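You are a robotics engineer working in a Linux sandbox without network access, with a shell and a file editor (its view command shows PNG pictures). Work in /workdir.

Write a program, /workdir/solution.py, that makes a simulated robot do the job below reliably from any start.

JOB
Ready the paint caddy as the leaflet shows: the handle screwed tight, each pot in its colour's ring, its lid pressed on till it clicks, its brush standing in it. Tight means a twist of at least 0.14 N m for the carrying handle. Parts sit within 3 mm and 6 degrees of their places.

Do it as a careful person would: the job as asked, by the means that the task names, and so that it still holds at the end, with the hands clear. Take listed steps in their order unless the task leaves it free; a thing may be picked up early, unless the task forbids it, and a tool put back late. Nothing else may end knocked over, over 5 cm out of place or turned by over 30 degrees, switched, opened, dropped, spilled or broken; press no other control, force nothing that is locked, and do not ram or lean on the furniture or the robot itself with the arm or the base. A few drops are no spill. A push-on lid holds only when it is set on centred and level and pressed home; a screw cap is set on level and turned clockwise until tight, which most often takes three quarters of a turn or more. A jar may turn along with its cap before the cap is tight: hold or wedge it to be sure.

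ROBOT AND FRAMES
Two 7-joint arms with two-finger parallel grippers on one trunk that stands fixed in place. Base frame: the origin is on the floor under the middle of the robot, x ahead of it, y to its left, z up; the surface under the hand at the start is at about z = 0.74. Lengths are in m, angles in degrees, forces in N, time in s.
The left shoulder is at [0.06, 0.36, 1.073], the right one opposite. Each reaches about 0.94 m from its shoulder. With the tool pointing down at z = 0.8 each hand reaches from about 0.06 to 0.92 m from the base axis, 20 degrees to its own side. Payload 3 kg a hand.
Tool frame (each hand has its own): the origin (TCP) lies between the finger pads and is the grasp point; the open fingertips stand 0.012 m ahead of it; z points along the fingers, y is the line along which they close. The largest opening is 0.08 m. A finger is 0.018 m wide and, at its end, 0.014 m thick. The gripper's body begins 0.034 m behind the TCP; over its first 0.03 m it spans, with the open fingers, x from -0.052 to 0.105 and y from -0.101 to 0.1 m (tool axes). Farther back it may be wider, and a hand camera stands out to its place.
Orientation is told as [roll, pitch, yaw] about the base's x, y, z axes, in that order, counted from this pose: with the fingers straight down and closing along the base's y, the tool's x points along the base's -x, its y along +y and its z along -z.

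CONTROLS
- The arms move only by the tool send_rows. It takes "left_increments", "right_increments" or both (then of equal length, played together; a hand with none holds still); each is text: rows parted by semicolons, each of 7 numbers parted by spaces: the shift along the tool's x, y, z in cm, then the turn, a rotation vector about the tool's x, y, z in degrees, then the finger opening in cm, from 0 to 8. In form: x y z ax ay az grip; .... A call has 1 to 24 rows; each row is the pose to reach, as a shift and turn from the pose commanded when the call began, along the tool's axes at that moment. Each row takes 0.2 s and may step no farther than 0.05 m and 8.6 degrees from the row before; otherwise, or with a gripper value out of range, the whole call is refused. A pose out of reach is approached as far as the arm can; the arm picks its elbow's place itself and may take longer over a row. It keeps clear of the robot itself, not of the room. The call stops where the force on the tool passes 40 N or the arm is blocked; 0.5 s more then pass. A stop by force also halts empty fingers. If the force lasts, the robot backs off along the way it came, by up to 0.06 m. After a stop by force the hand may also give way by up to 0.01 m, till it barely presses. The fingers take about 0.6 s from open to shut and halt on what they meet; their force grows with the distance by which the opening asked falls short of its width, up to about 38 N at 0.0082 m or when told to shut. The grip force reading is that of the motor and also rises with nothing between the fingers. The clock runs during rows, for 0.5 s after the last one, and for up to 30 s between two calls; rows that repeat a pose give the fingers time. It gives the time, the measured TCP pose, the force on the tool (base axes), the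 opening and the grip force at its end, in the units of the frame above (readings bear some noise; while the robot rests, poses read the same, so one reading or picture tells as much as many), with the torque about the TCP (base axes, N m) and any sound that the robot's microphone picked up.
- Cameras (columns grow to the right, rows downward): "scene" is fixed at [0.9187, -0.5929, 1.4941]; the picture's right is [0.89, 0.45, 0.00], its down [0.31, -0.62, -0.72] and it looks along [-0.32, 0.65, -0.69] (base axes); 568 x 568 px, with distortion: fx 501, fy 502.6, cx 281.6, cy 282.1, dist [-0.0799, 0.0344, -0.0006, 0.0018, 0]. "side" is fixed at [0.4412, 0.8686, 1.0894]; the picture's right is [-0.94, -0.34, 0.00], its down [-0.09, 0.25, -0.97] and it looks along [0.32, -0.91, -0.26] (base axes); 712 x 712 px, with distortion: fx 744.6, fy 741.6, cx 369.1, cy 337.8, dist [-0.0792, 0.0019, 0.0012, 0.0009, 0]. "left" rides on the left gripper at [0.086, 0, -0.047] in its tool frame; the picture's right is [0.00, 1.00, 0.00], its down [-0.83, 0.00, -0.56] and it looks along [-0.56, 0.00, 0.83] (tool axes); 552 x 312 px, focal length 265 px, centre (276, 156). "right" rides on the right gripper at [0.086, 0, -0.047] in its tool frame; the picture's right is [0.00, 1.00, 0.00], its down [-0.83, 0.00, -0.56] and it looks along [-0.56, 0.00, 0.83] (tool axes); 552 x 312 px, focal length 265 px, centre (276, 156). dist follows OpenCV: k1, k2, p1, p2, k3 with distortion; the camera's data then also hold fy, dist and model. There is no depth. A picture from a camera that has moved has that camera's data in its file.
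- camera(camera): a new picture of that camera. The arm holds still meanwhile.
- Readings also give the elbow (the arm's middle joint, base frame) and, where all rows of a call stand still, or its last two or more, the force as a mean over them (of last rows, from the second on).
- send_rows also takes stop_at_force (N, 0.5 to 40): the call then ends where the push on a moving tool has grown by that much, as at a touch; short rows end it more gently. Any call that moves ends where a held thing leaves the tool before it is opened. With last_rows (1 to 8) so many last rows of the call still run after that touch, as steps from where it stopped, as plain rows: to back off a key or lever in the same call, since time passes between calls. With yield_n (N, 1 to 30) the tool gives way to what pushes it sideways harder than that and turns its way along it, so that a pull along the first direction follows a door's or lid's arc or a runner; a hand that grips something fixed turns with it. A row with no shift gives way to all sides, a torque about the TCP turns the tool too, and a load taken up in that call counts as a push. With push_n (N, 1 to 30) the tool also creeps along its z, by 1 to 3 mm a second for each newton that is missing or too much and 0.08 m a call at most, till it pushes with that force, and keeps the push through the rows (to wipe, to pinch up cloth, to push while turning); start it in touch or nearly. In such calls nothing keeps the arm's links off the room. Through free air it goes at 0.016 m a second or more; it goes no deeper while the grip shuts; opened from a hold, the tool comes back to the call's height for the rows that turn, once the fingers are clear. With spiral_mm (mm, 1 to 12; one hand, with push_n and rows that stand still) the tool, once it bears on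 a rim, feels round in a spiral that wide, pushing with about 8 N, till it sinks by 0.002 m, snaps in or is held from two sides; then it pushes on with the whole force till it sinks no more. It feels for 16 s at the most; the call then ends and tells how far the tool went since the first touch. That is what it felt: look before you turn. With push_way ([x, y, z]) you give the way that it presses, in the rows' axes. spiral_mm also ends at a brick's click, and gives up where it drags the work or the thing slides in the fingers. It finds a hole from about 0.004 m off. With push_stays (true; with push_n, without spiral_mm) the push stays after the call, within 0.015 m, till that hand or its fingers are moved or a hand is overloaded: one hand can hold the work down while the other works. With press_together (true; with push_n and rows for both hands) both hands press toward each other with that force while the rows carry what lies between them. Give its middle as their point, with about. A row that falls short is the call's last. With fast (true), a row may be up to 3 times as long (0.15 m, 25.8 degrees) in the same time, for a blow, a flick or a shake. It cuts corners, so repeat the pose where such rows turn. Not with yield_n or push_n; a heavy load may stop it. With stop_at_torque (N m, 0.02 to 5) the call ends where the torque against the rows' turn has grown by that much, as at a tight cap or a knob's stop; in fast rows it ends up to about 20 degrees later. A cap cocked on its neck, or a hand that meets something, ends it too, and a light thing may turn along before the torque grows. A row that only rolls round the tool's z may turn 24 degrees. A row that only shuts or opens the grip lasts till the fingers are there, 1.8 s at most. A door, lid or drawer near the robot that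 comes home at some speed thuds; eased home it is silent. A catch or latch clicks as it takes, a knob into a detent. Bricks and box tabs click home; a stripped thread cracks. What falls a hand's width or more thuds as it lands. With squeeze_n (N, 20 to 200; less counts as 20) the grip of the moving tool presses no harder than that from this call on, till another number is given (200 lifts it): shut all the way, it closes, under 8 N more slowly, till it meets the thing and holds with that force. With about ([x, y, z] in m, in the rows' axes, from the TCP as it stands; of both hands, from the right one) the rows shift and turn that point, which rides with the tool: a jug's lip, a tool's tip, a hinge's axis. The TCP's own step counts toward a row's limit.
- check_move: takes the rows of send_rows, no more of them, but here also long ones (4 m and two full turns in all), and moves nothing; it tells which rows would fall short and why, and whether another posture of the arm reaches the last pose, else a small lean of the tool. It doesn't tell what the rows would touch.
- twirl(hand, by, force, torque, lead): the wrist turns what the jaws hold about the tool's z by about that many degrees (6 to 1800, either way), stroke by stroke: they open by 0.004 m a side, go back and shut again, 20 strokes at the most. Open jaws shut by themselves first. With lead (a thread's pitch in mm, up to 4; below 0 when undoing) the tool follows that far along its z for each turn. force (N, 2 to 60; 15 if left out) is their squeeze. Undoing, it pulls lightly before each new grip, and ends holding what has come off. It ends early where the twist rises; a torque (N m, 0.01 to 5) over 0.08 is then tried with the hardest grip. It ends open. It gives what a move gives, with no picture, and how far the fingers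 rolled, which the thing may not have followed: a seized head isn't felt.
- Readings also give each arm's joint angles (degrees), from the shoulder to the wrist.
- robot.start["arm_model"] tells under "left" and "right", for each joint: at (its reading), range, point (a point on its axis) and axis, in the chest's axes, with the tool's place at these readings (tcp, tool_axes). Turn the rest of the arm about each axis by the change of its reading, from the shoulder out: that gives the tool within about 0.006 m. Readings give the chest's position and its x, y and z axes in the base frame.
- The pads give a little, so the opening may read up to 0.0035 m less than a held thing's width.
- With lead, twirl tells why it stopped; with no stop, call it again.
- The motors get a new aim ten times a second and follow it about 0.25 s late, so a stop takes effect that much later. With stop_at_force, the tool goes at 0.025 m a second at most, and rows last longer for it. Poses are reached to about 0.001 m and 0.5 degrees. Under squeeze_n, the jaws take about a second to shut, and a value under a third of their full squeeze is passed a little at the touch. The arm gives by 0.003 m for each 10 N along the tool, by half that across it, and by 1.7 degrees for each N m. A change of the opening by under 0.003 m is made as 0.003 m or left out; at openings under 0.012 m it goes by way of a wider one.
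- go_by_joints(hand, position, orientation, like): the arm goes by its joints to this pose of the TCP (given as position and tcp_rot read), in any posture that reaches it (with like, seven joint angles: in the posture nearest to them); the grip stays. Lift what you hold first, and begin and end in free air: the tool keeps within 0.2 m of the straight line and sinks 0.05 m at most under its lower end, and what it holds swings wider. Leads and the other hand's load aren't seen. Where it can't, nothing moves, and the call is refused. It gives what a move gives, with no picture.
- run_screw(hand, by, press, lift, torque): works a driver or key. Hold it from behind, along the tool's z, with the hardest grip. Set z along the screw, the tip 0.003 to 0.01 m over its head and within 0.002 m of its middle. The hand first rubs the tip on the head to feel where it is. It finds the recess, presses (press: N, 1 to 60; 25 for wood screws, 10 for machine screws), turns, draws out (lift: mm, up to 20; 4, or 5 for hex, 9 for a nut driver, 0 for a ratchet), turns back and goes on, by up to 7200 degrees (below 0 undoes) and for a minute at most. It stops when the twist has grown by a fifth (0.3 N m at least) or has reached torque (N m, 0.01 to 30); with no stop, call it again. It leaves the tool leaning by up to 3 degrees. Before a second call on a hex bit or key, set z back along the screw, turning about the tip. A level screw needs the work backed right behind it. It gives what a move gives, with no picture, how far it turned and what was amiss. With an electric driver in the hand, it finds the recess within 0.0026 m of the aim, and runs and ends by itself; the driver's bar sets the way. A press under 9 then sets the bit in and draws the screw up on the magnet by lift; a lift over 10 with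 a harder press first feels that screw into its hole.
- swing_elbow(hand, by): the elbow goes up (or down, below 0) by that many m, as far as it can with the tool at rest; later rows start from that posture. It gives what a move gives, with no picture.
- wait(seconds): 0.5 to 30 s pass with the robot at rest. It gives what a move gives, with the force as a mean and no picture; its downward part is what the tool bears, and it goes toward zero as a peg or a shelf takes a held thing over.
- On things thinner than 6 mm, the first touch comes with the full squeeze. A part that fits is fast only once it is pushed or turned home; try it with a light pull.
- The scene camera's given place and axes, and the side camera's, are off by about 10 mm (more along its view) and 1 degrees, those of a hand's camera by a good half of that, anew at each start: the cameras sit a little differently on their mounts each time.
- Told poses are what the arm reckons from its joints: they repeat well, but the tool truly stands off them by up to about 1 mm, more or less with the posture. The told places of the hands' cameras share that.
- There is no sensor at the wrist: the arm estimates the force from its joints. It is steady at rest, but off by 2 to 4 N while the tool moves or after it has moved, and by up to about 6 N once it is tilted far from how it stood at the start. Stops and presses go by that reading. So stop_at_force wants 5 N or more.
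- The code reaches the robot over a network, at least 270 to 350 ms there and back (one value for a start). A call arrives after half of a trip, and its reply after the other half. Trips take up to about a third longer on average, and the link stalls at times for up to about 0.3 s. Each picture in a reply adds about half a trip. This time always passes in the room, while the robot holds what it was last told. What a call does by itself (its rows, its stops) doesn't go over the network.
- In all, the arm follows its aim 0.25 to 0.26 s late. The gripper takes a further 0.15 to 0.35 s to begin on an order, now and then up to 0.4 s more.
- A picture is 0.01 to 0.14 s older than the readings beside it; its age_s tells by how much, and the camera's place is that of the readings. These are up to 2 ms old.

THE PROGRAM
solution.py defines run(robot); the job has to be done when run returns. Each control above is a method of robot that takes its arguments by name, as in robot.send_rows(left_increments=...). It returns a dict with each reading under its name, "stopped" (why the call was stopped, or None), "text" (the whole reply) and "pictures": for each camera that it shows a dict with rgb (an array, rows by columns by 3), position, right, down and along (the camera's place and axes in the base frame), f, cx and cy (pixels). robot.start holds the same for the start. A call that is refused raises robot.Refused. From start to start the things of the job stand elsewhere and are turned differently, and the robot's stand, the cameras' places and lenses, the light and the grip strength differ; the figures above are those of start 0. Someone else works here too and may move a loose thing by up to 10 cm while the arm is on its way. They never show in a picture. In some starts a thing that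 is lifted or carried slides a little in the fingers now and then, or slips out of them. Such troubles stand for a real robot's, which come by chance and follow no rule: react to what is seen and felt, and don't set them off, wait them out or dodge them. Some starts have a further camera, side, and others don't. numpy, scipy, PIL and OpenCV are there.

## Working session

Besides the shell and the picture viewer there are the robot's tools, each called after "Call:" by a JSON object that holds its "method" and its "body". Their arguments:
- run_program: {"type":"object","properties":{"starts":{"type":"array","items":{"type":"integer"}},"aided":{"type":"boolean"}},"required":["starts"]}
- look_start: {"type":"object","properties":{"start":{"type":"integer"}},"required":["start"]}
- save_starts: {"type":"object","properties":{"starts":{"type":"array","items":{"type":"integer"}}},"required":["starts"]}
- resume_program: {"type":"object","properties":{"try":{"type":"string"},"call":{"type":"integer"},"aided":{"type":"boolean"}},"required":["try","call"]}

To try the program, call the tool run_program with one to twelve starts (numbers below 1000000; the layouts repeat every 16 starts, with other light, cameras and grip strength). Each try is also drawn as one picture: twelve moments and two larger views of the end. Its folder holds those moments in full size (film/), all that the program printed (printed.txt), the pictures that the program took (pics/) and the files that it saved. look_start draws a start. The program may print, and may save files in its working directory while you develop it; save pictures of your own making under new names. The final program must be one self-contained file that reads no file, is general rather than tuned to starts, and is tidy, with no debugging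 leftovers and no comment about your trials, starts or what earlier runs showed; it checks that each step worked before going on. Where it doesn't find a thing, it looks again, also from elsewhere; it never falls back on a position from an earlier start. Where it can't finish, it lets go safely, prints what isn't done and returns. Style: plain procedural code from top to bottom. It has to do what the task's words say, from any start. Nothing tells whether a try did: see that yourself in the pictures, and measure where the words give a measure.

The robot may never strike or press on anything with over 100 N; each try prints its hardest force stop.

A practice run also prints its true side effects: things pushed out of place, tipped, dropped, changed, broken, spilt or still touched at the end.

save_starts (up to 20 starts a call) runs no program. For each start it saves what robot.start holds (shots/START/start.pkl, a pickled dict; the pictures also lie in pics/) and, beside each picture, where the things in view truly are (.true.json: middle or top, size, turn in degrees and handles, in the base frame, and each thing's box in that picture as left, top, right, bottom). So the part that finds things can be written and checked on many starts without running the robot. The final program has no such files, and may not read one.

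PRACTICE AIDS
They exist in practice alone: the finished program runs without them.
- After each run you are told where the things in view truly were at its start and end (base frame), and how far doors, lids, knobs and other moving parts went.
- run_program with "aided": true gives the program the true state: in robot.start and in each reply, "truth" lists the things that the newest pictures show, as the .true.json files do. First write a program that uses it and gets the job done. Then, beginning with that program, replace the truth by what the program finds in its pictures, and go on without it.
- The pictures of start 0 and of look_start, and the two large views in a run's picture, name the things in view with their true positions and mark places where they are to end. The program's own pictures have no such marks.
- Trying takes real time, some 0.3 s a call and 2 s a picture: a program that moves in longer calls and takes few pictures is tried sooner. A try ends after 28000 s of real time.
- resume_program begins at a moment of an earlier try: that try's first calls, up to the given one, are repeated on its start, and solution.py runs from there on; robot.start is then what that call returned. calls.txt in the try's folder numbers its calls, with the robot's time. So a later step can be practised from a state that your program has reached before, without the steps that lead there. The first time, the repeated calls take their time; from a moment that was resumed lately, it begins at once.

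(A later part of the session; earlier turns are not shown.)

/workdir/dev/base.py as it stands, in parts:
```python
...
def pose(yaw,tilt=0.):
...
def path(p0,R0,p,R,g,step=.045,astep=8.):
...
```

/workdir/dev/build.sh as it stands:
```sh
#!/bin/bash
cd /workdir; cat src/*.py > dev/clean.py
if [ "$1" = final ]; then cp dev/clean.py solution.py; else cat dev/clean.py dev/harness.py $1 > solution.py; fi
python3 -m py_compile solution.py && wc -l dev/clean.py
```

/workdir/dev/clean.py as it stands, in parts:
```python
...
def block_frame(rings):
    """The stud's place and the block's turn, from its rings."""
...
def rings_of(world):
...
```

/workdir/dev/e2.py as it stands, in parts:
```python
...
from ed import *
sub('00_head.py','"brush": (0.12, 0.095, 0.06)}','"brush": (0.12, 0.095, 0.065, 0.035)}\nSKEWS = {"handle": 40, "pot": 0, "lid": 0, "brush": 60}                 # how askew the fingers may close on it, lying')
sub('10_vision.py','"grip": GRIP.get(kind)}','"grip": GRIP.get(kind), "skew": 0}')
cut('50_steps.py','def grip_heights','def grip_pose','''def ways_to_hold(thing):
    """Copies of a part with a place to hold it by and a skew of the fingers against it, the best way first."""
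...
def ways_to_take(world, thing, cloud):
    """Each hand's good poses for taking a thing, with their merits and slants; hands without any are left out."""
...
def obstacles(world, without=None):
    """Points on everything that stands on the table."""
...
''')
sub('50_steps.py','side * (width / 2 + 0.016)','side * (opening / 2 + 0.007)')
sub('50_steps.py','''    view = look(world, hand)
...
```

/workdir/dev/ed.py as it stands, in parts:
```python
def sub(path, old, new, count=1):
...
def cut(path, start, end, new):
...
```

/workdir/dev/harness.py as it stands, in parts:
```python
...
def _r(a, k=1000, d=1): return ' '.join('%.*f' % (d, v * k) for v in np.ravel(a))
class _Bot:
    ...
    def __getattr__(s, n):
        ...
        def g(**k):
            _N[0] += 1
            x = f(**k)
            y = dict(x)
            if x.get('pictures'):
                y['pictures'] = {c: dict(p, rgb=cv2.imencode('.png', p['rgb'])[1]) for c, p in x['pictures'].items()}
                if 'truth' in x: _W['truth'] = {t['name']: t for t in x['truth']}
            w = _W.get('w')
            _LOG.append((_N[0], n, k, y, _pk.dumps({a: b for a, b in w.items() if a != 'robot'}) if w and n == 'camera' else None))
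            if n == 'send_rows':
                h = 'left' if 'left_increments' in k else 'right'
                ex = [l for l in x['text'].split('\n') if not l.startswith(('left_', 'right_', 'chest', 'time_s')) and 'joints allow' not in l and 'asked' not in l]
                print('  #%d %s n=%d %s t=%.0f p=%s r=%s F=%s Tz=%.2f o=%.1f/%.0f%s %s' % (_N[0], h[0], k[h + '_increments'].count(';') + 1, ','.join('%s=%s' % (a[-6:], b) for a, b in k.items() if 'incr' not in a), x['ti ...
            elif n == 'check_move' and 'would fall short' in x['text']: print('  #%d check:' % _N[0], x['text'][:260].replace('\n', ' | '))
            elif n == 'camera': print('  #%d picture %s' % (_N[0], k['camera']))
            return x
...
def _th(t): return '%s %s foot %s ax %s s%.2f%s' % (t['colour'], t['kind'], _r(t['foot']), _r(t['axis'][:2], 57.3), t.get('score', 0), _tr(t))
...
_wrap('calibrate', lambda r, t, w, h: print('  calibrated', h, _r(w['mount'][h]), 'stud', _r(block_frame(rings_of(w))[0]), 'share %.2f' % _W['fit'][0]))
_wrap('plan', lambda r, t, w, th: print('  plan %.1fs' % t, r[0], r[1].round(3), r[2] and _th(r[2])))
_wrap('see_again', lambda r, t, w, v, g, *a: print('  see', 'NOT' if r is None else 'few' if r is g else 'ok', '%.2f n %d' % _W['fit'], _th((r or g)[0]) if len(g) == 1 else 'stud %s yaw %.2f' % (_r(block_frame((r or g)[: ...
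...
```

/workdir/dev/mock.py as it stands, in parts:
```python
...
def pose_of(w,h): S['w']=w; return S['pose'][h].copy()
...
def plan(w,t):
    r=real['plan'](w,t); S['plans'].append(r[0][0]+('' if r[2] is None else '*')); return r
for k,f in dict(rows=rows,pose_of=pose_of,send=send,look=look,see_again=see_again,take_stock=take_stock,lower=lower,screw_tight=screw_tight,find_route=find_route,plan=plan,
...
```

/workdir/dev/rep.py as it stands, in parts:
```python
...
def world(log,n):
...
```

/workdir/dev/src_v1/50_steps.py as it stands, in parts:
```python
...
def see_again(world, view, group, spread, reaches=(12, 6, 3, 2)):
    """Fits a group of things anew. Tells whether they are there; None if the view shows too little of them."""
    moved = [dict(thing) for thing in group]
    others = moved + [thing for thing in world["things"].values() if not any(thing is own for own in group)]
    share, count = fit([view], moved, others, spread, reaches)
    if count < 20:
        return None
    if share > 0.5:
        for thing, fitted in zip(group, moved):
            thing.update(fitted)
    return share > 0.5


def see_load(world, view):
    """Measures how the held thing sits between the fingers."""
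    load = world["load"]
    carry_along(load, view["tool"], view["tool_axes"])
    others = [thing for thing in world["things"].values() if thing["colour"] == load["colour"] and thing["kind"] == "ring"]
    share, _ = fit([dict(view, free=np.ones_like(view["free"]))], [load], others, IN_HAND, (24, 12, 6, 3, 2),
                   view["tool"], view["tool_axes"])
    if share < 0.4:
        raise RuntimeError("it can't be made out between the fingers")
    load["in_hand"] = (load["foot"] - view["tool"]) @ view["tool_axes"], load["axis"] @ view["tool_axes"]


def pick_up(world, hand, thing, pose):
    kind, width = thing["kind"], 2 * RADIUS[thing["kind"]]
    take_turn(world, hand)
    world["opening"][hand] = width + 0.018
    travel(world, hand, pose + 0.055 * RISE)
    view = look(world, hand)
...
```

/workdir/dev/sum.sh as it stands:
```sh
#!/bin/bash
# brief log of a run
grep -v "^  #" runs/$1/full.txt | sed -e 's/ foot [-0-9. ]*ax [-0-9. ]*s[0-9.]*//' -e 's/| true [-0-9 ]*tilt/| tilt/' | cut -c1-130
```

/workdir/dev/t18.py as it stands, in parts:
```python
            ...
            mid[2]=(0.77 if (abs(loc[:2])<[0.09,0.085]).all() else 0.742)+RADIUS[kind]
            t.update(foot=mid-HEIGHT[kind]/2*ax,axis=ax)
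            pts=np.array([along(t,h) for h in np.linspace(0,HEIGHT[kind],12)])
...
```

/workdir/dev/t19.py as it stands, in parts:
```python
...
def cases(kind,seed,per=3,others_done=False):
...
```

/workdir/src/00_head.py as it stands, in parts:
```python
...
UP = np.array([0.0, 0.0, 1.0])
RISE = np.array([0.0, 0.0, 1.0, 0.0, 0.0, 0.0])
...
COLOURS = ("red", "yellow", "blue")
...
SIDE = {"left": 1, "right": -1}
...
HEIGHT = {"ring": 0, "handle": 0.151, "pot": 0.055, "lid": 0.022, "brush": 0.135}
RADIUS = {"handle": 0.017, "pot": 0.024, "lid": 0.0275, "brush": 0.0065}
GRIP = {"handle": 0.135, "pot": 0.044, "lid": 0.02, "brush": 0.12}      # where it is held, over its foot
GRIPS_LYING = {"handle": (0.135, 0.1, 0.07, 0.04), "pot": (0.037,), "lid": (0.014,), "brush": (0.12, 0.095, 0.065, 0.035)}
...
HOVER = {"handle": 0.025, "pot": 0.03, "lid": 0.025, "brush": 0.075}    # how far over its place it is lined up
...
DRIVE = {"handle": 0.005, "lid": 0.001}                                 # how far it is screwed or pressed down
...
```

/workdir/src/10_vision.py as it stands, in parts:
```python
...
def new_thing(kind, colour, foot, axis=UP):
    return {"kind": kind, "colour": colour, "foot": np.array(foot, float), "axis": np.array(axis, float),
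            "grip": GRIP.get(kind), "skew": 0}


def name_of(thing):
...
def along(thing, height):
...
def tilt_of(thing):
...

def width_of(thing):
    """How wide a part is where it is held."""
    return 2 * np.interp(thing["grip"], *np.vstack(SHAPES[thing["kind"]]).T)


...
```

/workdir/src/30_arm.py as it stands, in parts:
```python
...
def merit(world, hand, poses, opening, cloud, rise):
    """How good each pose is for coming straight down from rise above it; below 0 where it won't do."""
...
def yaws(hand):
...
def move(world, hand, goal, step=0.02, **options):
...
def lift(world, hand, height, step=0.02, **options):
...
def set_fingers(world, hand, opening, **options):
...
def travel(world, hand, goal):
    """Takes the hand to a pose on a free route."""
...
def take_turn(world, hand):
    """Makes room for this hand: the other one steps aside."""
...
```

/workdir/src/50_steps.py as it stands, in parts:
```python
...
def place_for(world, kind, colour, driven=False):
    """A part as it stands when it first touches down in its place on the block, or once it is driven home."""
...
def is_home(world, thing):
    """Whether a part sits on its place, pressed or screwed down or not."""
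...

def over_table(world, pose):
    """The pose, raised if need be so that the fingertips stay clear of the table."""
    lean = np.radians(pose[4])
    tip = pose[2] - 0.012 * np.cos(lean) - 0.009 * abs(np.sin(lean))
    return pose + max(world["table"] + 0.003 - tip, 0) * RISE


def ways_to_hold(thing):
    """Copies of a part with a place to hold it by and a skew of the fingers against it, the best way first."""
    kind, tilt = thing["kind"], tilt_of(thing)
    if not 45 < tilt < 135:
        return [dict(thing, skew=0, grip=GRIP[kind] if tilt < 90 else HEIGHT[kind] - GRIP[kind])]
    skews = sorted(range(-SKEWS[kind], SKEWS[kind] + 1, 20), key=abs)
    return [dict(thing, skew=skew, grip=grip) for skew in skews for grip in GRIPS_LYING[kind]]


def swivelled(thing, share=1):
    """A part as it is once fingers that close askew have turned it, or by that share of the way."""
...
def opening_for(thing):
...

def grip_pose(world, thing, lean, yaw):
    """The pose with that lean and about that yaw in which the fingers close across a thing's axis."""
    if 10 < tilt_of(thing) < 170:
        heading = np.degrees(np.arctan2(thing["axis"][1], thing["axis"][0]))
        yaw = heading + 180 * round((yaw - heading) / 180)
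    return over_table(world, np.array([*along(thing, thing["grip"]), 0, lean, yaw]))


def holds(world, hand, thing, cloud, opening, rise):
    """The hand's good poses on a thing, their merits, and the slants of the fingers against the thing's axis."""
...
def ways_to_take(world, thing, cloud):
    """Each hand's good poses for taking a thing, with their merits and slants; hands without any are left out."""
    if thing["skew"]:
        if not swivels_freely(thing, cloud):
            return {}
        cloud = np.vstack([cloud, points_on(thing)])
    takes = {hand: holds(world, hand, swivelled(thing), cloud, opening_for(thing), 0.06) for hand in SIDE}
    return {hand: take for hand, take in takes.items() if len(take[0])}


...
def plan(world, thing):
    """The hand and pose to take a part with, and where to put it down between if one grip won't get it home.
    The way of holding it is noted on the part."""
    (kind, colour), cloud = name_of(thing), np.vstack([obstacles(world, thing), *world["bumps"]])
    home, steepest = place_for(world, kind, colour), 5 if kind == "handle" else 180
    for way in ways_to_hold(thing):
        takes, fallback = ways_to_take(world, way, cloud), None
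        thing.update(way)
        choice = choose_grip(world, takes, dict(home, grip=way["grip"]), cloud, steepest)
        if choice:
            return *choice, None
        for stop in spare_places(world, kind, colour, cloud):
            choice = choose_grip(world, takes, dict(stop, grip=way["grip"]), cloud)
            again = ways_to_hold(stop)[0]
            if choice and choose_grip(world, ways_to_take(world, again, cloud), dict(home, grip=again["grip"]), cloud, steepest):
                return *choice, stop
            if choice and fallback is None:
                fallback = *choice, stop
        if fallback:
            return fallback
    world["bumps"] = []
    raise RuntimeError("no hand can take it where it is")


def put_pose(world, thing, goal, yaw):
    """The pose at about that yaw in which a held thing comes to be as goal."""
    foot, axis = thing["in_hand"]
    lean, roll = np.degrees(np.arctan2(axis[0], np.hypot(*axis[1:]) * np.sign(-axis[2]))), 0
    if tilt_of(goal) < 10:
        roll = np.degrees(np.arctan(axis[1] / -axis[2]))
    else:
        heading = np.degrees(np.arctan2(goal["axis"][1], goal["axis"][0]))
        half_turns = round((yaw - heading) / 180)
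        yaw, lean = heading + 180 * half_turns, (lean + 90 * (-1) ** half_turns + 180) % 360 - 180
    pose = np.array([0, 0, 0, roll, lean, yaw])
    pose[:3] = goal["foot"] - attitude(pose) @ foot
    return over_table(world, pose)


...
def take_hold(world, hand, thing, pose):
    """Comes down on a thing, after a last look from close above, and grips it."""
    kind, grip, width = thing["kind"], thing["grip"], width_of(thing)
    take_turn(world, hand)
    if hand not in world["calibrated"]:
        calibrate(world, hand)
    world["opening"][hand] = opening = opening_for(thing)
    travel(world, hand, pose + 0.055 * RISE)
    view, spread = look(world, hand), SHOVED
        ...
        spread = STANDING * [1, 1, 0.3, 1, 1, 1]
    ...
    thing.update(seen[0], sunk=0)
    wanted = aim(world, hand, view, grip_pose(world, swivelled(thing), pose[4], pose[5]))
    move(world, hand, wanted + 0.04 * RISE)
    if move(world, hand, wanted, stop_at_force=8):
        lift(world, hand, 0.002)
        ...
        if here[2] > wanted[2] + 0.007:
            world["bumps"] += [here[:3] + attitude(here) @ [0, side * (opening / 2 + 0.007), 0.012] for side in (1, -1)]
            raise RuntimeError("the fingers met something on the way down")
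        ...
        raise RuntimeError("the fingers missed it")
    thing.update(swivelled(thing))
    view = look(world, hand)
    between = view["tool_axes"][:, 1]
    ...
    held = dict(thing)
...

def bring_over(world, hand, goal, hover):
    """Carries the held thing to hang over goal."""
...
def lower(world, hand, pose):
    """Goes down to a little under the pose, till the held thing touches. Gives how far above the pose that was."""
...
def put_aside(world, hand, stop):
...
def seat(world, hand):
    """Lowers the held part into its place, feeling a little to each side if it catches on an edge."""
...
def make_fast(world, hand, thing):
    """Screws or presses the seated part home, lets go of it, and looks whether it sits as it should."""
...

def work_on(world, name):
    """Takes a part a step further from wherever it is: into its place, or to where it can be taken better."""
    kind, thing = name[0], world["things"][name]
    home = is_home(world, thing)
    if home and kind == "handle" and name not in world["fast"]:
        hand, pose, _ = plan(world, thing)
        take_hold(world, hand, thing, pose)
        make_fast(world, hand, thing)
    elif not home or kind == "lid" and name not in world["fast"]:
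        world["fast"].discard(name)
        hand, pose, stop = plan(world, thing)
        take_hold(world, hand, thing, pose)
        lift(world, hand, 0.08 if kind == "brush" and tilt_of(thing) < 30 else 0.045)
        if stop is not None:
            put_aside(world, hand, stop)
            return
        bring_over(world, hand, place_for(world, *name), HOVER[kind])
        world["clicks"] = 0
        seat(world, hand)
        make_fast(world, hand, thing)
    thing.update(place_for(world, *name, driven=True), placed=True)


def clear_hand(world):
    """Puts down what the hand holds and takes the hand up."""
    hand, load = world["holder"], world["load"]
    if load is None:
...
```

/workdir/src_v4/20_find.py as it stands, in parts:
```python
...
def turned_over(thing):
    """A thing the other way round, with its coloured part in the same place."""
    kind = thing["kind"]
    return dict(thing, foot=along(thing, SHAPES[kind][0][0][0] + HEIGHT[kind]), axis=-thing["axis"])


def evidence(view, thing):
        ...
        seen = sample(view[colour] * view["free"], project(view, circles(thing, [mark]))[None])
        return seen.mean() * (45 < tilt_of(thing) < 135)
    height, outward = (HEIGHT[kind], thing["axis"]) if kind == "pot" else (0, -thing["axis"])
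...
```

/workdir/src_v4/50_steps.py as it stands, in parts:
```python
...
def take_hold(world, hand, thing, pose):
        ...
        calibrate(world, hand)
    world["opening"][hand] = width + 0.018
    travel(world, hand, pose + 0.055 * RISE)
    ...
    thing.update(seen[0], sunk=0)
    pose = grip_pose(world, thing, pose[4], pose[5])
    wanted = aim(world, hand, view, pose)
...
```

```bash
cd /workdir; cat > dev/e3.py <<'E'
import sys; sys.path.insert(0,'dev')
from ed import *
cut('50_steps.py','def over_table','def ways_to_hold','''def over_floor(pose, floor):
    """The pose, raised if need be so that the fingertips stay clear of a floor at that height."""
    lean = np.radians(pose[4])
    tip = pose[2] - 0.012 * np.cos(lean) - 0.009 * abs(np.sin(lean))
    return pose + max(floor + 0.003 - tip, 0) * RISE


def is_lying(thing):
    return 45 < tilt_of(thing) < 135


''')
sub('50_steps.py','''    kind, tilt = thing["kind"], tilt_of(thing)
    if not 45 < tilt < 135:
        return [dict(thing, skew=0, grip=GRIP[kind] if tilt < 90 else''','''    kind = thing["kind"]
    if not is_lying(thing):
        return [dict(thing, skew=0, grip=GRIP[kind] if tilt_of(thing) < 90 else''')
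sub('50_steps.py','''    return over_table(world, np.array([*along(thing, thing["grip"]), 0, lean, yaw]))
''','''    point = along(thing, thing["grip"])
    floor = max(world["table"], (point[2] - width_of(thing) / 2) * is_lying(thing))
    return over_floor(np.array([*point, 0, lean, yaw]), floor)
''')
sub('50_steps.py','return over_table(world, pose)','return over_floor(pose, world["table"])')
sub('50_steps.py','''    if move(world, hand, wanted, stop_at_force=8):''','''    if move(world, hand, wanted - 0.003 * is_lying(thing) * RISE, stop_at_force=8):''')
sub('50_steps.py','''def is_lying(thing):
    return 45 < tilt_of(thing) < 135


''','')
sub('10_vision.py','def width_of','''def is_lying(thing):
    return 45 < tilt_of(thing) < 135


def width_of''')
sub('20_find.py','(45 < tilt_of(thing) < 135)','is_lying(thing)')
sub('dev/t18.py','''            t.update(foot=mid''','''            if mid[2]<0.77: mid[2]=RADIUS[kind]+(0.744 if cv2.pointPolygonTest(cv2.convexHull(np.float32(w['fixtures']['rim'][:,:2])),tuple(map(float,mid[:2])),False)>0 else 0.74)
            t.update(foot=mid''')
E
python3 dev/e3.py; dev/build.sh; python3 dev/t18.py brush 1 > /tmp/a.txt 2>&1 & python3 dev/t18.py brush 0 > /tmp/b.txt 2>&1; wait; cat /tmp/a.txt /tmp/b.txt
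```

```text
1319 dev/clean.py
0 ('brush', 'yellow') [ 0.674 -0.049  0.746] [1.   0.04 0.  ] stud [0.695 0.098 0.77 ] 0.9s
0 ('brush', 'yellow') [ 0.686 -0.031  0.746] [ 0.87 -0.49  0.  ] stud [0.695 0.098 0.77 ] 1.0s
1 ('brush', 'yellow') [0.672 0.024 0.746] [ 0.86 -0.51  0.  ] stud [0.682 0.153 0.77 ] 0.9s
2 ('brush', 'red') [0.674 0.073 0.746] [ 0.98 -0.22  0.  ] stud [0.663 0.198 0.77 ] 1.1s
4 ('brush', 'yellow') [0.721 0.064 0.746] [-1.   -0.01  0.  ] stud [0.648 0.175 0.77 ] 0.9s
4 ('brush', 'blue') [0.696 0.044 0.746] [-1.   -0.02  0.  ] stud [0.648 0.175 0.77 ] 1.3s
5 ('brush', 'blue') [0.616 0.031 0.776] [ 0.98 -0.18  0.  ] stud [0.65  0.116 0.77 ] 1.8s
5 ('brush', 'red') [0.693 0.01  0.746] [0.96 0.28 0.  ] stud [0.65  0.116 0.77 ] 0.8s
6 ('brush', 'yellow') [ 0.627 -0.041  0.75 ] [0.99 0.1  0.  ] stud [0.621 0.173 0.77 ] 0.7s
8 ('brush', 'yellow') [0.73  0.011 0.746] [1.  0.1 0. ] stud [0.74  0.129 0.77 ] 1.7s
10 ('brush', 'blue') [0.768 0.051 0.746] [0.99 0.17 0.  ] stud [0.659 0.156 0.77 ] 0.7s
13 ('brush', 'red') [ 0.757 -0.086  0.75 ] [ 0.15 -0.99  0.  ] stud [0.62 0.17 0.77] 0.6s
13 ('brush', 'red') [ 0.648 -0.075  0.75 ] [ 0.95 -0.3   0.  ] stud [0.62 0.17 0.77] 2.0s
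14 ('brush', 'red') [0.706 0.06  0.776] [-0.9  -0.44  0.  ] stud [0.665 0.142 0.77 ] 2.1s
15 ('brush', 'blue') [ 0.629 -0.042  0.746] [-0.95 -0.31  0.  ] stud [0.665 0.09  0.77 ] 1.4s
brush {'FAIL': 15, 'skew 0 grip 0.120 direct': 8, 'skew 0 grip 0.065 lie': 7, 'skew 0 grip 0.120 lie': 12, 'skew 20 grip 0.035 lie': 1, 'skew 0 grip 0.095 lie': 1, 'skew 20 grip 0.120 lie': 1, 'skew 0 grip 0.035 lie': 2, 'skew 60 grip 0.035 lie': 1}
1 ('brush', 'yellow') [0.684 0.069 0.776] [0.92 0.38 0.  ] stud [0.682 0.153 0.77 ] 2.0s
2 ('brush', 'blue') [0.73  0.117 0.746] [0.9  0.43 0.  ] stud [0.663 0.198 0.77 ] 1.1s
4 ('brush', 'red') [ 0.746 -0.054  0.75 ] [1.   0.03 0.  ] stud [0.648 0.175 0.77 ] 1.2s
5 ('brush', 'red') [0.749 0.019 0.746] [-0.89 -0.46  0.  ] stud [0.65  0.116 0.77 ] 1.6s
6 ('brush', 'yellow') [0.628 0.008 0.746] [ 0.99 -0.11  0.  ] stud [0.621 0.173 0.77 ] 1.2s
7 ('brush', 'red') [0.737 0.12  0.746] [0.71 0.71 0.  ] stud [0.679 0.219 0.77 ] 0.8s
9 ('brush', 'blue') [0.814 0.059 0.746] [ 0.59 -0.81  0.  ] stud [0.671 0.101 0.77 ] 1.7s
10 ('brush', 'red') [ 0.893 -0.112  0.746] [-0.11  0.99  0.  ] stud [0.659 0.156 0.77 ] 1.9s
10 ('brush', 'yellow') [0.568 0.122 0.776] [ 0.63 -0.77  0.  ] stud [0.659 0.156 0.77 ] 2.4s
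13 ('brush', 'yellow') [0.483 0.212 0.746] [ 0.2  -0.98  0.  ] stud [0.62 0.17 0.77] 1.8s
14 ('brush', 'yellow') [ 0.666 -0.194  0.75 ] [0.97 0.22 0.  ] stud [0.665 0.142 0.77 ] 1.5s
15 ('brush', 'blue') [0.611 0.158 0.776] [-0.74 -0.68  0.  ] stud [0.665 0.09  0.77 ] 1.9s
brush {'skew 0 grip 0.120 lie': 10, 'skew 0 grip 0.120 direct': 12, 'skew 0 grip 0.035 lie': 4, 'skew 0 grip 0.095 lie': 3, 'FAIL': 12, 'skew 0 grip 0.065 lie': 2, 'skew 20 grip 0.120 direct': 1, 'skew 0 grip 0.095 direct': 2, 'skew 60 grip 0.120 lie': 2}
```

```bash
cd /workdir; cat > dev/t21.py <<'E'
from t19 import *
def plan_drag(world, thing, cloud):
    kind, way = thing["kind"], np.append(thing["axis"][:2], 0)
    heights = np.linspace(0, HEIGHT[kind], 12)[:, None]
    for distance in (0.05, -0.05, 0.1, -0.1, 0.15, -0.15,0.2,-0.2):
        moved = dict(thing, foot=thing["foot"] + distance * way)
        offsets = cloud[:, None] - np.vstack([along(thing, heights) + s*distance*way for s in (0.5,1)])
        if ((np.linalg.norm(offsets[..., :2], axis=2) < 0.008) & (offsets[..., 2] > 0)).any(): continue
        if not any(ways_to_take(world, w, cloud) for w in ways_to_hold(moved) if not w['skew']): continue
        for hand, grip in product(SIDE, GRIPS_LYING[kind]):
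            top = along(thing, grip) + (width_of(dict(thing, grip=grip)) / 2 + 0.012) * UP
            poses = np.array([[*top, 0, lean, yaw] for lean, yaw in product((0, -10, 10), yaws(hand))])
            merits = np.min([merit(world, hand, poses + np.append(share * distance * way, np.zeros(3)), 0, cloud, 0.06) for share in np.linspace(0, 1, 4)], axis=0)
            if merits.max() > 0: return distance
kind=sys.argv[1]; res=collections.Counter()
for s,w,t in cases(kind,int(sys.argv[2])):
    if t['foot'][2]<0.77: t['foot'][2]=RADIUS[kind]+(0.744 if cv2.pointPolygonTest(cv2.convexHull(np.float32(w['fixtures']['rim'][:,:2])),tuple(map(float,along(t,0.07)[:2])),False)>0 else 0.74)
    r=[]
    for later in (0,1):
        cloud=obstacles(w,t); ways=ways_to_hold(t)
        if any(ways_to_take(w,x,cloud) for x in ways if not x['skew']): r.append('grip'); break
        r.append(('skew' if any(ways_to_take(w,x,cloud) for x in ways if x['skew']) else '-')+('drag' if plan_drag(w,t,cloud) else '-'))
        if 'drag' in r[-1]: break
        for n,x in w['things'].items():
            if n[0]==kind and x is not t: x.update(place_for(w,*n,driven=True),placed=True)
    res[' '.join(r)]+=1
    if r[-1]=='--': print(s,along(t,0.07).round(3),t['axis'].round(2),block_frame(rings_of(w))[0].round(3))
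print(kind,dict(res))
E
(python3 dev/t21.py brush 1;python3 dev/t21.py handle 0) > /tmp/a.txt 2>&1 & python3 dev/t21.py brush 0 > /tmp/b.txt 2>&1; wait; cat /tmp/a.txt /tmp/b.txt
```

```text
0 [ 0.688 -0.032  0.746] [ 0.87 -0.49  0.  ] [0.695 0.098 0.77 ]
10 [0.77  0.051 0.746] [0.99 0.17 0.  ] [0.659 0.156 0.77 ]
13 [ 0.758 -0.089  0.75 ] [ 0.15 -0.99  0.  ] [0.62 0.17 0.77]
15 [ 0.627 -0.043  0.746] [-0.95 -0.31  0.  ] [0.665 0.09  0.77 ]
brush {'-drag': 10, 'grip': 32, '-- --': 4, 'skewdrag': 2}
handle {'grip': 45, 'skew- skew-': 2, 'skewdrag': 1}
4 [ 0.749 -0.054  0.75 ] [1.   0.03 0.  ] [0.648 0.175 0.77 ]
9 [0.816 0.057 0.746] [ 0.59 -0.81  0.  ] [0.671 0.101 0.77 ]
brush {'grip': 33, '-drag': 9, 'skew- skew-': 1, '-- --': 2, 'skewdrag': 2, '-- skew-': 1}
```

```bash
cd /workdir; cat > dev/e4.py <<'E'
import sys; sys.path.insert(0,'dev')
from ed import *
cut('00_head.py','SKEWS =','HOVER =','')
sub('10_vision.py',''',
            "grip": GRIP.get(kind), "skew": 0}''',''',
            "grip": GRIP.get(kind)}''')
cut('50_steps.py','def ways_to_hold','def grip_pose','''def ways_to_hold(thing):
    """Copies of a part, each with a place to hold it by, the best first."""
    kind = thing["kind"]
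    if is_lying(thing):
        return [dict(thing, grip=grip) for grip in GRIPS_LYING[kind]]
    return [dict(thing, grip=GRIP[kind] if tilt_of(thing) < 90 else HEIGHT[kind] - GRIP[kind])]


''')
cut('50_steps.py','''    if thing["skew"]:''','''    return {hand: take''','''    takes = {hand: holds(world, hand, thing, cloud, width_of(thing) + 0.018, 0.06) for hand in SIDE}
''')
sub('50_steps.py','''world["opening"][hand] = opening = opening_for(thing)''','''world["opening"][hand] = width + 0.018''')
sub('50_steps.py','grip_pose(world, swivelled(thing), pose[4]','grip_pose(world, thing, pose[4]')
sub('50_steps.py','side * (opening / 2 + 0.007)','side * (width / 2 + 0.016)')
sub('50_steps.py','''    thing.update(swivelled(thing))
''','')
sub('50_steps.py','''    The way of holding it is noted on the part."""''','''    The place to hold it by is noted on the part. None if no hand can take it where it is."""''')
sub('50_steps.py','''    world["bumps"] = []
    raise RuntimeError("no hand can take it where it is")
''','''    return None


def plan_drag(world, thing):
    """For a part that lies hemmed in: a hand, its pose with the shut fingertips on the part,
    and the shift along the part's axis to where it can be taken."""
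    cloud, way = np.vstack([obstacles(world, thing), *world["bumps"]]), np.append(thing["axis"][:2], np.zeros(4))
    line = along(thing, np.linspace(0, HEIGHT[thing["kind"]], 12)[:, None])
    for distance in (0.05, -0.05, 0.1, -0.1, 0.15, -0.15, 0.2, -0.2) if is_lying(thing) else ():
        shifts = np.linspace(0, distance, 5)[:, None] * way
        offsets = cloud[:, None] - np.vstack([line + shift[:3] for shift in shifts[1:]])
        if ((np.linalg.norm(offsets[..., :2], axis=2) < 0.008) & (offsets[..., 2] > 0)).any():
            continue
        moved = dict(thing, foot=thing["foot"] + shifts[-1, :3])
        if any(ways_to_take(world, held, cloud) for held in ways_to_hold(moved)):
            for hand, held in product(SIDE, ways_to_hold(thing)):
                top = along(held, held["grip"]) + (width_of(held) / 2 + 0.012) * UP
                poses = np.array([[*top, 0, lean, yaw] for lean, yaw in product((0, -10, 10), yaws(hand))])
                merits = np.min([merit(world, hand, poses + shift, 0, cloud, 0.06) for shift in shifts], axis=0)
                if merits.max() > 0:
                    return hand, poses[np.argmax(merits)], 1.1 * shifts[-1]
    world["bumps"] = []
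    raise RuntimeError("no hand can take it where it is")
''')
sub('50_steps.py','''def bring_over(''','''def drag(world, hand, pose, shift):
    """Draws a lying part along under the shut fingertips."""
    take_turn(world, hand)
    world["opening"][hand], world["stale"] = 0, True
    travel(world, hand, pose + 0.055 * RISE)
    move(world, hand, pose + 0.015 * RISE, stop_at_force=8)
    lower(world, hand, pose)
    move(world, hand, pose_of(world, hand) + shift, 0.008, stop_at_force=20)
    lift(world, hand, 0.055)


def bring_over(''')
cut('50_steps.py','def work_on','def clear_hand','''def work_on(world, name):
    """Takes a part a step further from wherever it is: into its place, or to where it can be taken better."""
    kind, thing = name[0], world["things"][name]
    home = is_home(world, thing)
    if not home:
        world["fast"].discard(name)
    if not home or kind in DRIVE and name not in world["fast"]:
        choice = plan(world, thing)
        if choice is None:
            drag(world, *plan_drag(world, thing))
            return
        hand, pose, stop = choice
        take_hold(world, hand, thing, pose)
        if not home or kind != "handle":
            lift(world, hand, 0.08 if kind == "brush" and tilt_of(thing) < 30 else 0.045)
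            if stop is not None:
                put_aside(world, hand, stop)
                return
            bring_over(world, hand, place_for(world, *name), HOVER[kind])
            world["clicks"] = 0
            seat(world, hand)
        make_fast(world, hand, thing)
    thing.update(place_for(world, *name, driven=True), placed=True)


''')
sub('dev/harness.py',"print('  plan %.1fs' % t, r[0], r[1].round(3), r[2] and _th(r[2])))","print('  plan %.1fs' % t, r and (r[0], r[1].round(3), th['grip'], r[2] and _th(r[2]))))\n_wrap('plan_drag', lambda r, t, w, th: print('  drag %.1fs' % t, r[0], r[1].round(3), r[2][:2].round(3)))")
sub('dev/harness.py',"            elif n == 'check_move'","            elif n == 'go_by_joints': print('  #%d joints' % _N[0], x[k['hand'] + '_joint angles'], x[k['hand'] + '_position'], x['stopped'])\n            elif n == 'check_move'")
sub('dev/mock.py',"S['plans'].append(r[0][0]+('' if r[2] is None else '*'))","S['plans'].append('-' if r is None else r[0][0]+('' if r[2] is None else '*'))")
E
python3 dev/e4.py; dev/build.sh; grep -n "skew\|swivel" src/*.py; python3 dev/mock.py 0 4 7 10; cat dev/sc1.py
```

```text
1330 dev/clean.py
The paint caddy is ready.
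0 plans l l l l l l r r l r checks 44 routes 44 5.1s max 0.6 sim 321 real 13
The paint caddy is ready.
4 plans l l l l l l r l l l checks 42 routes 42 6.3s max 1.1 sim 312 real 16
The paint caddy is ready.
7 plans l l l l l l l l l l checks 40 routes 40 5.2s max 1.2 sim 288 real 14
The paint caddy is ready.
10 plans l l l l l l l r l l checks 42 routes 42 4.7s max 0.6 sim 304 real 14


def _world(robot):
    start = robot.start
    return {"robot": robot, "reading": start, "arms": start["arm_model"], "chest": np.array(start["chest position"]),
             "opening": {hand: start[hand + "_opening"] for hand in SIDE}, "holder": "right", "load": None,
             "mount": {hand: np.zeros(6) for hand in SIDE}, "calibrated": set(), "clicks": 0, "fast": set(),
             "table": TABLE, "leaflet": (np.inf, 0), "things": {}, "fixtures": {}, "missing": [], "stale": True}
def _shift(w, name, lying):
    th = w['things'][name]; cloud = obstacles(w, th); kind, colour = name
    stud = block_frame(rings_of(w))[0]
    spots = [np.array([x, y, w['table']]) for x in (0.45, 0.5, 0.42) for y in (0.15, 0.25, 0.05, 0.35, -0.05, 0.45, -0.15)]
    spots = [s for s in spots if np.linalg.norm(cloud[:, :2] - s[:2], axis=1).min() > 0.07][:4]
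    axes = [np.array([np.cos(a), np.sin(a), 0]) for a in np.radians([90, -90, 0, 180])]
    stops = [new_thing(kind, colour, s + RADIUS[kind] * UP - HEIGHT[kind] / 2 * a, a) for s in spots for a in axes] if lying else [new_thing(kind, colour, s) for s in spots]
    for stop in stops:
        c = choose_grip(w, th, stop, cloud)
        if c: break
    else: raise RuntimeError('no grip')
    print('SHIFT', name, lying, c, _th(stop))
    take_hold(w, c[0], th, c[1]); lift(w, c[0], 0.045); put_aside(w, c[0], stop)
    take_turn(w, 'left')
    views = look_round(w, along(th, HEIGHT[kind] / 2))
    print('  fit', fit(views, [th], list(w['things'].values()), LOOSE, (20, 10, 5, 3, 2)), _th(th))
def _flip(w, name):
    th = w['things'][name]; th.update(foot=along(th, HEIGHT[th['kind']]), axis=-th['axis'])
def _run(robot):
    w = _world(robot); set_up(w); survey(w)
    for name, steps in ((('pot', 'red'), 2), (('lid', 'yellow'), 2), (('pot', 'blue'), 1), (('handle', 'brown'), 1)):
        try:
            _shift(w, name, True)
            if steps == 2: _flip(w, name); _shift(w, name, False)
        except RuntimeError as e:
            set_back(w, str(name), e); survey(w)
    survey(w)
```

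```bash
cd /workdir; cat > dev/sc2.py <<'E'


# forced drops
_send = send; _D = {'done': set(), 'rng': None}; _W['limit'] = 18
_WHICH = lambda rng: {('handle', 'brown'), ('lid', COLOURS[rng.integers(3)]), *product(['brush'], COLOURS), ('pot', COLOURS[rng.integers(3)])}
def send(w, h, poses, **o):
    l = w['load']
    if _D['rng'] is None:
        _D['rng'] = np.random.default_rng(int(abs(w['robot'].start['left_position'][0]) * 1e4) + _SEED); _D['which'] = _WHICH(_D['rng'])
    if l is not None and name_of(l) in _D['which'] - _D['done'] and len(poses) > 6 and not o:
        _D['done'].add(name_of(l))
        run_ = np.cumsum(np.linalg.norm(np.diff(poses[:, :2], axis=0, prepend=poses[:1, :2]), axis=1))
        k = 1 + int(np.searchsorted(run_, run_[-1] * _D['rng'].uniform(0.2, 0.85)))
        _send(w, h, poses[:k]); print('DROP', name_of(l), k, len(poses), _r(l['foot'], d=0))
        w['robot'].send_rows(**{h + '_increments': '; '.join(['0 0 0 0 0 0 %.1f' % (200 * RADIUS[l['kind']] + 1.0)] * 3)})
        w['load'] = None; set_fingers(w, h, 0)
        raise RuntimeError('it slipped out of the fingers')
    return _send(w, h, poses, **o)
_SEED = 0
E
dev/build.sh dev/sc2.py
```

```text
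1330 dev/clean.py
```

Call:
{"method": "run_program", "body": {"starts": [9,12], "aided": true}}

```text
start 9: the program ran to its end; ended at 1618 s after 905 calls; force stops 0; side effects: none; picture: runs/018_start9/film.png
truly, at the start (base frame, m): paint caddy block middle [0.667, 0.116, 0.762], turned 15.0 degrees; red paint pot middle [0.712, 0.43, 0.771], turned -74.0 degrees; stubby red brush middle [0.777, -0.229, 0.811], turned -85.0 degrees; yellow paint pot middle [0.635, 0.343, 0.771], turned -79.0 degrees; stubby yellow brush middle [0.628, -0.241, 0.811], turned -85.0 degrees; blue paint pot middle [0.768, 0.467, 0.771], turned -79.0 degrees; stubby blue brush middle [0.702, -0.235, 0.811], turned -85.0 degrees; carrying handle middle [0.783, 0.368, 0.819], turned 101.0 degrees; red funnel lid middle [0.682, -0.14, 0.755], turned 0.0 degrees; yellow funnel lid middle [0.609, -0.145, 0.755], turned 95.0 degrees; blue funnel lid middle [0.78, -0.128, 0.755], turned 95.0 degrees; lid and brush tray middle [0.698, -0.177, 0.764], turned -85.0 degrees; paint pot tray middle [0.694, 0.401, 0.749], turned -79.0 degrees
truly, at the end (base frame, m): paint caddy block middle [0.668, 0.115, 0.762], turned 16.0 degrees; red paint pot middle [0.629, 0.055, 0.779], turned -101.0 degrees; stubby red brush middle [0.629, 0.055, 0.823], turned -105.0 degrees; yellow paint pot middle [0.656, 0.159, 0.779], turned -79.0 degrees; stubby yellow brush middle [0.655, 0.159, 0.823], turned -85.0 degrees; blue paint pot middle [0.732, 0.085, 0.779], turned -108.0 degrees; stubby blue brush middle [0.732, 0.085, 0.823], turned -110.0 degrees; carrying handle middle [0.672, 0.1, 0.846], turned 6.0 degrees; red funnel lid middle [0.629, 0.055, 0.81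], turned 48.0 degrees; yellow funnel lid middle [0.656, 0.159, 0.81], turned 95.0 degrees; blue funnel lid middle [0.732, 0.085, 0.81], turned -178.0 degrees; paint caddy leaflet middle [0.965, 0.1, 0.873], turned -90.0 degrees; lid and brush tray middle [0.698, -0.177, 0.764], turned -85.0 degrees; paint pot tray middle [0.694, 0.401, 0.749], turned -79.0 degrees
 out of the fingers
DROP ('lid', 'blue') 12 23 756 -22 832
blue lid: it slipped out of the fingers
DROP ('brush', 'blue') 8 15 720 -61 838
blue brush: it slipped out of the fingers
DROP ('brush', 'yellow') 11 19 594 3 842
yellow brush: it slipped out of the fingers
DROP ('brush', 'red') 6 15 724 -126 833
red brush: it slipped out of the fingers
red brush: it doesn't sit as it should
red brush: it can't be found
red brush: it can't be found
red brush: it can't be found
red brush: it can't be found
red brush: it can't be found
red brush: it can't be found
red brush: it can't be found
red brush: it can't be found
red brush: it can't be found
red brush: it can't be found
Traceback (most recent call last):
RuntimeError: it can't be found

During handling of the above exception, another exception occurred:

Traceback (most recent call last):
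SystemExit: stop: RuntimeError("it can't be found")
real 2301 calls 905

start 12: the program ran to its end; ended at 1517 s after 852 calls; force stops 0; side effects: none; picture: runs/018_start12/film.png
truly, at the start (base frame, m): paint caddy block middle [0.673, 0.233, 0.762], turned -8.0 degrees; red paint pot middle [0.675, 0.511, 0.771], turned 116.0 degrees; stubby red brush middle [0.726, -0.136, 0.811], turned -92.0 degrees; yellow paint pot middle [0.589, 0.435, 0.771], turned -91.0 degrees; stubby yellow brush middle [0.576, -0.13, 0.811], turned -92.0 degrees; blue paint pot middle [0.745, 0.529, 0.771], turned -91.0 degrees; stubby blue brush middle [0.651, -0.133, 0.811], turned -92.0 degrees; carrying handle middle [0.739, 0.429, 0.819], turned 89.0 degrees; red funnel lid middle [0.655, -0.03, 0.755], turned 88.0 degrees; yellow funnel lid middle [0.569, -0.032, 0.755], turned 88.0 degrees; blue funnel lid middle [0.741, -0.036, 0.755], turned 88.0 degrees; paint pot tray middle [0.66, 0.48, 0.749], turned -91.0 degrees; lid and brush tray middle [0.653, -0.075, 0.764], turned -92.0 degrees; paint caddy leaflet middle [0.917, 0.186, 0.873], turned -89.0 degrees
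truly, at the end (base frame, m): paint caddy block middle [0.675, 0.231, 0.762], turned -10.0 degrees; red paint pot middle [0.615, 0.194, 0.779], turned 116.0 degrees; stubby red brush middle [0.615, 0.194, 0.823], turned -92.0 degrees; yellow paint pot middle [0.684, 0.277, 0.779], turned 93.0 degrees; stubby yellow brush middle [0.684, 0.276, 0.823], turned -92.0 degrees; blue paint pot middle [0.721, 0.177, 0.779], turned -132.0 degrees; stubby blue brush middle [0.707, 0.132, 0.8], turned -160.0 degrees; carrying handle middle [0.673, 0.216, 0.846], turned -68.0 degrees; red funnel lid middle [0.615, 0.194, 0.81], turned 107.0 degrees; yellow funnel lid middle [0.684, 0.277, 0.81], turned 78.0 degrees; blue funnel lid middle [0.721, 0.177, 0.81], turned 145.0 degrees; paint caddy leaflet middle [0.917, 0.186, 0.873], turned -89.0 degrees; lid and brush tray middle [0.653, -0.075, 0.764], turned -92.0 degrees; paint pot tray middle [0.66, 0.48, 0.749], turned -91.0 degrees
rush: it slipped out of the fingers
blue brush: it is no longer where it was
blue brush: it is no longer where it was
blue brush: it is no longer where it was
blue brush: it is no longer where it was
DROP ('brush', 'yellow') 13 21 587 173 849
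yellow brush: it slipped out of the fingers
DROP ('brush', 'red') 6 16 689 -23 832
red brush: it slipped out of the fingers
blue brush: it is no longer where it was
blue brush: it is no longer where it was
blue brush: it is no longer where it was
blue brush: it is no longer where it was
blue brush: it is no longer where it was
blue brush: it is no longer where it was
blue brush: it is no longer where it was
Traceback (most recent call last):
RuntimeError: it is no longer where it was

During handling of the above exception, another exception occurred:

Traceback (most recent call last):
SystemExit: stop: RuntimeError('it is no longer where it was')
real 2205 calls 852
```

```bash
cd /workdir; dev/sum.sh 018_start9 | grep -v "^  see ok\|^  load share\|^  touched\|^$" | cut -c1-140 | head -120; grep -n "joints" runs/018_start9/full.txt | head -8
```

```text
  stock 1.6s missing [] leaflet [0.87 0.1 ] 
  calibrated right 1.8 0.8 -2.8 -0.7 -6.9 -3.5 stud 671.9 101.3 770.0 share 1.00
  calibrated left -3.2 -0.1 13.8 -11.3 3.3 13.4 stud 671.4 101.9 770.0 share 1.00
===== ('handle', 'brown') real 90
  stock 1.2s missing [] leaflet [0.87 0.1 ] 
  plan 0.5s ('left', array([   0.784,    0.368,    0.879,    0.   ,    0.   , -120.   ]), 0.135, None)
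  held 0.83 n 163 in hand 1.8 0.3 134.5 slant -0.4 brown handle | tilt 0 err 1.1 2.1 -0.4
DROP ('handle', 'brown') 10 27 744 278 805
brown handle: it slipped out of the fingers
  stock 1.3s missing [] leaflet [0.87 0.1 ] 
  plan 0.6s ('left', array([   0.746,    0.275,    0.874,    0.   ,    0.   , -130.   ]), 0.135, None)
  held 1.05 n 162 in hand 0.6 0.7 134.7 slant -0.1 brown handle | tilt 0 err 1.1 1.0 -0.8
===== ('pot', 'blue') real 408
  plan 0.6s ('left', array([   0.769,    0.467,    0.788,    0.   ,  -20.   , -120.   ]), 0.044, None)
  held 0.71 n 94 in hand 14.8 0.3 41.6 slant -20.2 blue pot | tilt 0 err 0.7 0.3 0.2
===== ('pot', 'yellow') real 458
  plan 0.7s ('left', array([  0.636,   0.344,   0.785,   0.   , -20.   , -30.   ]), 0.044, None)
  held 0.97 n 94 in hand 15.4 0.1 41.7 slant -20.1 yellow pot | tilt 0 err 0.3 0.9 -1.0
===== ('pot', 'red') real 503
  plan 0.7s ('left', array([  0.714,   0.431,   0.787,   0.   , -20.   ,   0.   ]), 0.044, None)
  held 0.86 n 95 in hand 14.8 -0.0 42.5 slant -19.9 red pot | tilt 0 err 0.6 0.5 -0.8
DROP ('pot', 'red') 8 20 617 312 791
red pot: it slipped out of the fingers
  stock 1.2s missing [] leaflet [0.87 0.1 ] 
  plan 0.7s ('left', array([  0.619,   0.312,   0.787,   0.   , -20.   ,  30.   ]), 0.044, None)
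  held 0.82 n 93 in hand 15.4 -0.1 41.4 slant -20.4 red pot | tilt 0 err 0.6 0.7 -0.9
red pot: it slipped out of the fingers
  stock 1.2s missing [] leaflet [0.87 0.1 ] 
  plan 0.8s ('left', array([  0.618,   0.313,   0.787,   0.   , -20.   ,  30.   ]), 0.044, None)
  held 0.82 n 93 in hand 15.3 -0.3 40.7 slant -20.1 red pot | tilt 0 err 0.2 0.5 0.1
===== ('lid', 'blue') real 644
  plan 0.8s ('right', array([  0.78 ,  -0.128,   0.764,   0.   , -20.   , -30.   ]), 0.02, None)
  held 0.76 n 150 in hand 7.1 0.0 18.7 slant -20.4 blue lid | tilt 0 err 0.5 0.8 -0.0
DROP ('lid', 'blue') 12 23 756 -22 832
blue lid: it slipped out of the fingers
  stock 1.0s missing [] leaflet [0.87 0.1 ] 
  plan 1.1s ('right', array([ 7.57e-01, -2.10e-02,  7.61e-01,  0.00e+00, -2.00e+01,  1.00e+02]), 0.02, None)
  held 0.48 n 125 in hand 7.7 -0.0 19.1 slant -20.5 blue lid | tilt 0 err 0.9 -0.8 0.3
===== ('lid', 'yellow') real 791
  plan 1.0s ('right', array([  0.609,  -0.144,   0.764,   0.   , -20.   , -20.   ]), 0.02, None)
  held 0.83 n 150 in hand 6.7 0.2 19.1 slant -19.9 yellow lid | tilt 0 err 0.3 0.5 -0.3
===== ('lid', 'red') real 858
  plan 1.1s ('right', array([  0.682,  -0.14 ,   0.765,   0.   , -20.   , -40.   ]), 0.02, None)
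  held 0.91 n 150 in hand 8.1 0.2 20.0 slant -20.7 red lid | tilt 0 err 1.3 0.9 -0.4
===== ('brush', 'blue') real 928
  plan 0.8s ('right', array([  0.705,  -0.237,   0.862,   0.   , -40.   ,  90.   ]), 0.12, None)
  held 0.81 n 129 in hand 76.4 -0.1 91.4 slant -40.5 blue brush | tilt 0 err 0.7 1.5 0.5
DROP ('brush', 'blue') 8 15 720 -61 838
blue brush: it slipped out of the fingers
  stock 0.7s missing [] leaflet [0.87 0.1 ] 
  plan 0.7s ('left', array([ 7.2e-01, -6.0e-02,  8.6e-01,  0.0e+00, -2.0e+01, -1.1e+02]), 0.12, None)
  held 0.82 n 113 in hand 40.8 -0.2 112.8 slant -20.6 blue brush | tilt 0 err 0.3 0.2 3.5
===== ('brush', 'yellow') real 1032
  plan 0.7s ('left', array([  0.628,  -0.241,   0.864,   0.   , -20.   , -50.   ]), 0.12, None)
  held 0.87 n 114 in hand 41.0 0.3 113.1 slant -20.4 yellow brush | tilt 0 err 1.2 0.4 0.6
DROP ('brush', 'yellow') 11 19 594 3 842
yellow brush: it slipped out of the fingers
  stock 0.6s missing [] leaflet [0.87 0.1 ] 
  plan 0.8s ('left', array([ 5.93e-01,  3.00e-03,  8.61e-01,  0.00e+00, -2.00e+01, -1.00e+02]), 0.12, None)
  held 0.87 n 114 in hand 39.9 0.3 113.5 slant -20.3 yellow brush | tilt 1 err 0.0 0.5 3.5
===== ('brush', 'red') real 1144
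  plan 0.6s ('right', array([  0.776,  -0.228,   0.867,   0.   , -20.   ,  60.   ]), 0.12, None)
  held 0.92 n 125 in hand 41.0 -0.3 112.2 slant -20.4 red brush | tilt 0 err 1.6 1.3 0.6
DROP ('brush', 'red') 6 15 724 -126 833
red brush: it slipped out of the fingers
  stock 0.7s missing [] leaflet [0.87 0.1 ] 
  stock 0.8s missing [] leaflet [0.87 0.1 ] 
  plan 1.1s ('right', array([ 7.73000e-01, -1.10000e-01,  7.62000e-01,  0.00000e+00,
        0.00000e+00,  1.87782e+02]), 0.12, 'red brush | tilt 85 err -312.6 154.2 -9.5')
  held 0.83 n 150 in hand 119.4 -0.5 -1.8 slant -94.5 red brush | tilt 85 err 40.9 5.9 3.8
  plan 0.6s ('right', array([ 0.47 ,  0.098,  0.758,  0.   , 30.   , 89.895]), 0.12, None)
  held 0.82 n 141 in hand 99.0 -0.0 67.5 slant -59.8 red brush | tilt 90 err 1.4 -39.3 -0.1
  see few 0.00 n 0 red lid | tilt 0 err 0.9 -0.0 0.7
  see NOT 0.24 n 84 red brush | tilt 180 err 0.7 0.2 0.1
red brush: it doesn't sit as it should
  stock 0.6s missing [('brush', 'red')] leaflet [0.87 0.1 ] 
  stock 1.0s missing [('brush', 'red')] leaflet [0.87 0.1 ] 
  stock 2.4s missing [('brush', 'red')] leaflet [0.87 0.1 ] 
  stock 2.8s missing [('brush', 'red')] leaflet [0.87 0.1 ] 
red brush: it can't be found
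  stock 0.7s missing [('brush', 'red')] leaflet [0.87 0.1 ] 
  stock 1.2s missing [('brush', 'red')] leaflet [0.87 0.1 ] 
  stock 2.5s missing [('brush', 'red')] leaflet [0.87 0.1 ] 
  stock 3.3s missing [('brush', 'red')] leaflet [0.87 0.1 ] 
red brush: it can't be found
===== ('brush', 'red') real 1526
  stock 0.7s missing [('brush', 'red')] leaflet [0.87 0.1 ] 
  stock 1.1s missing [('brush', 'red')] leaflet [0.87 0.1 ] 
  stock 2.3s missing [('brush', 'red')] leaflet [0.87 0.1 ] 
  stock 3.2s missing [('brush', 'red')] leaflet [0.87 0.1 ] 
red brush: it can't be found
  stock 0.7s missing [('brush', 'red')] leaflet [0.87 0.1 ] 
  stock 1.2s missing [('brush', 'red')] leaflet [0.87 0.1 ] 
  stock 2.4s missing [('brush', 'red')] leaflet [0.87 0.1 ] 
  stock 2.8s missing [('brush', 'red')] leaflet [0.87 0.1 ] 
red brush: it can't be found
  stock 0.7s missing [('brush', 'red')] leaflet [0.87 0.1 ] 
  stock 1.2s missing [('brush', 'red')] leaflet [0.87 0.1 ] 
  stock 2.4s missing [('brush', 'red')] leaflet [0.87 0.1 ] 
  stock 2.9s missing [('brush', 'red')] leaflet [0.87 0.1 ] 
red brush: it can't be found
  stock 0.7s missing [('brush', 'red')] leaflet [0.87 0.1 ] 
  stock 1.1s missing [('brush', 'red')] leaflet [0.87 0.1 ] 
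  stock 2.3s missing [('brush', 'red')] leaflet [0.87 0.1 ] 
  stock 2.9s missing [('brush', 'red')] leaflet [0.87 0.1 ] 
red brush: it can't be found
  stock 0.6s missing [('brush', 'red')] leaflet [0.87 0.1 ] 
  stock 1.2s missing [('brush', 'red')] leaflet [0.87 0.1 ] 
  stock 2.3s missing [('brush', 'red')] leaflet [0.87 0.1 ] 
  stock 2.9s missing [('brush', 'red')] leaflet [0.87 0.1 ] 
red brush: it can't be found
  checked [('brush', 'red')]
===== ('brush', 'red') real 1969
  stock 0.7s missing [('brush', 'red')] leaflet [0.87 0.1 ] 
  stock 1.0s missing [('brush', 'red')] leaflet [0.87 0.1 ] 
  stock 2.2s missing [('brush', 'red')] leaflet [0.87 0.1 ] 
  stock 2.9s missing [('brush', 'red')] leaflet [0.87 0.1 ] 
red brush: it can't be found
  stock 0.7s missing [('brush', 'red')] leaflet [0.87 0.1 ] 
  stock 1.1s missing [('brush', 'red')] leaflet [0.87 0.1 ] 
340:  #255 joints [-1.5, -10.0, -3.1, 128.7, -0.4, 61.1, -4.4] [0.5496, 0.3998, 1.0796] None
567:  #421 joints [-3.2, -9.9, -1.4, 128.4, -0.4, 61.6, -4.3] [0.5501, -0.4, 1.0803] None
654:  #493 joints [-2.4, -10.0, -2.2, 128.7, -0.3, 61.1, -4.6] [0.5496, 0.4002, 1.0799] None
```

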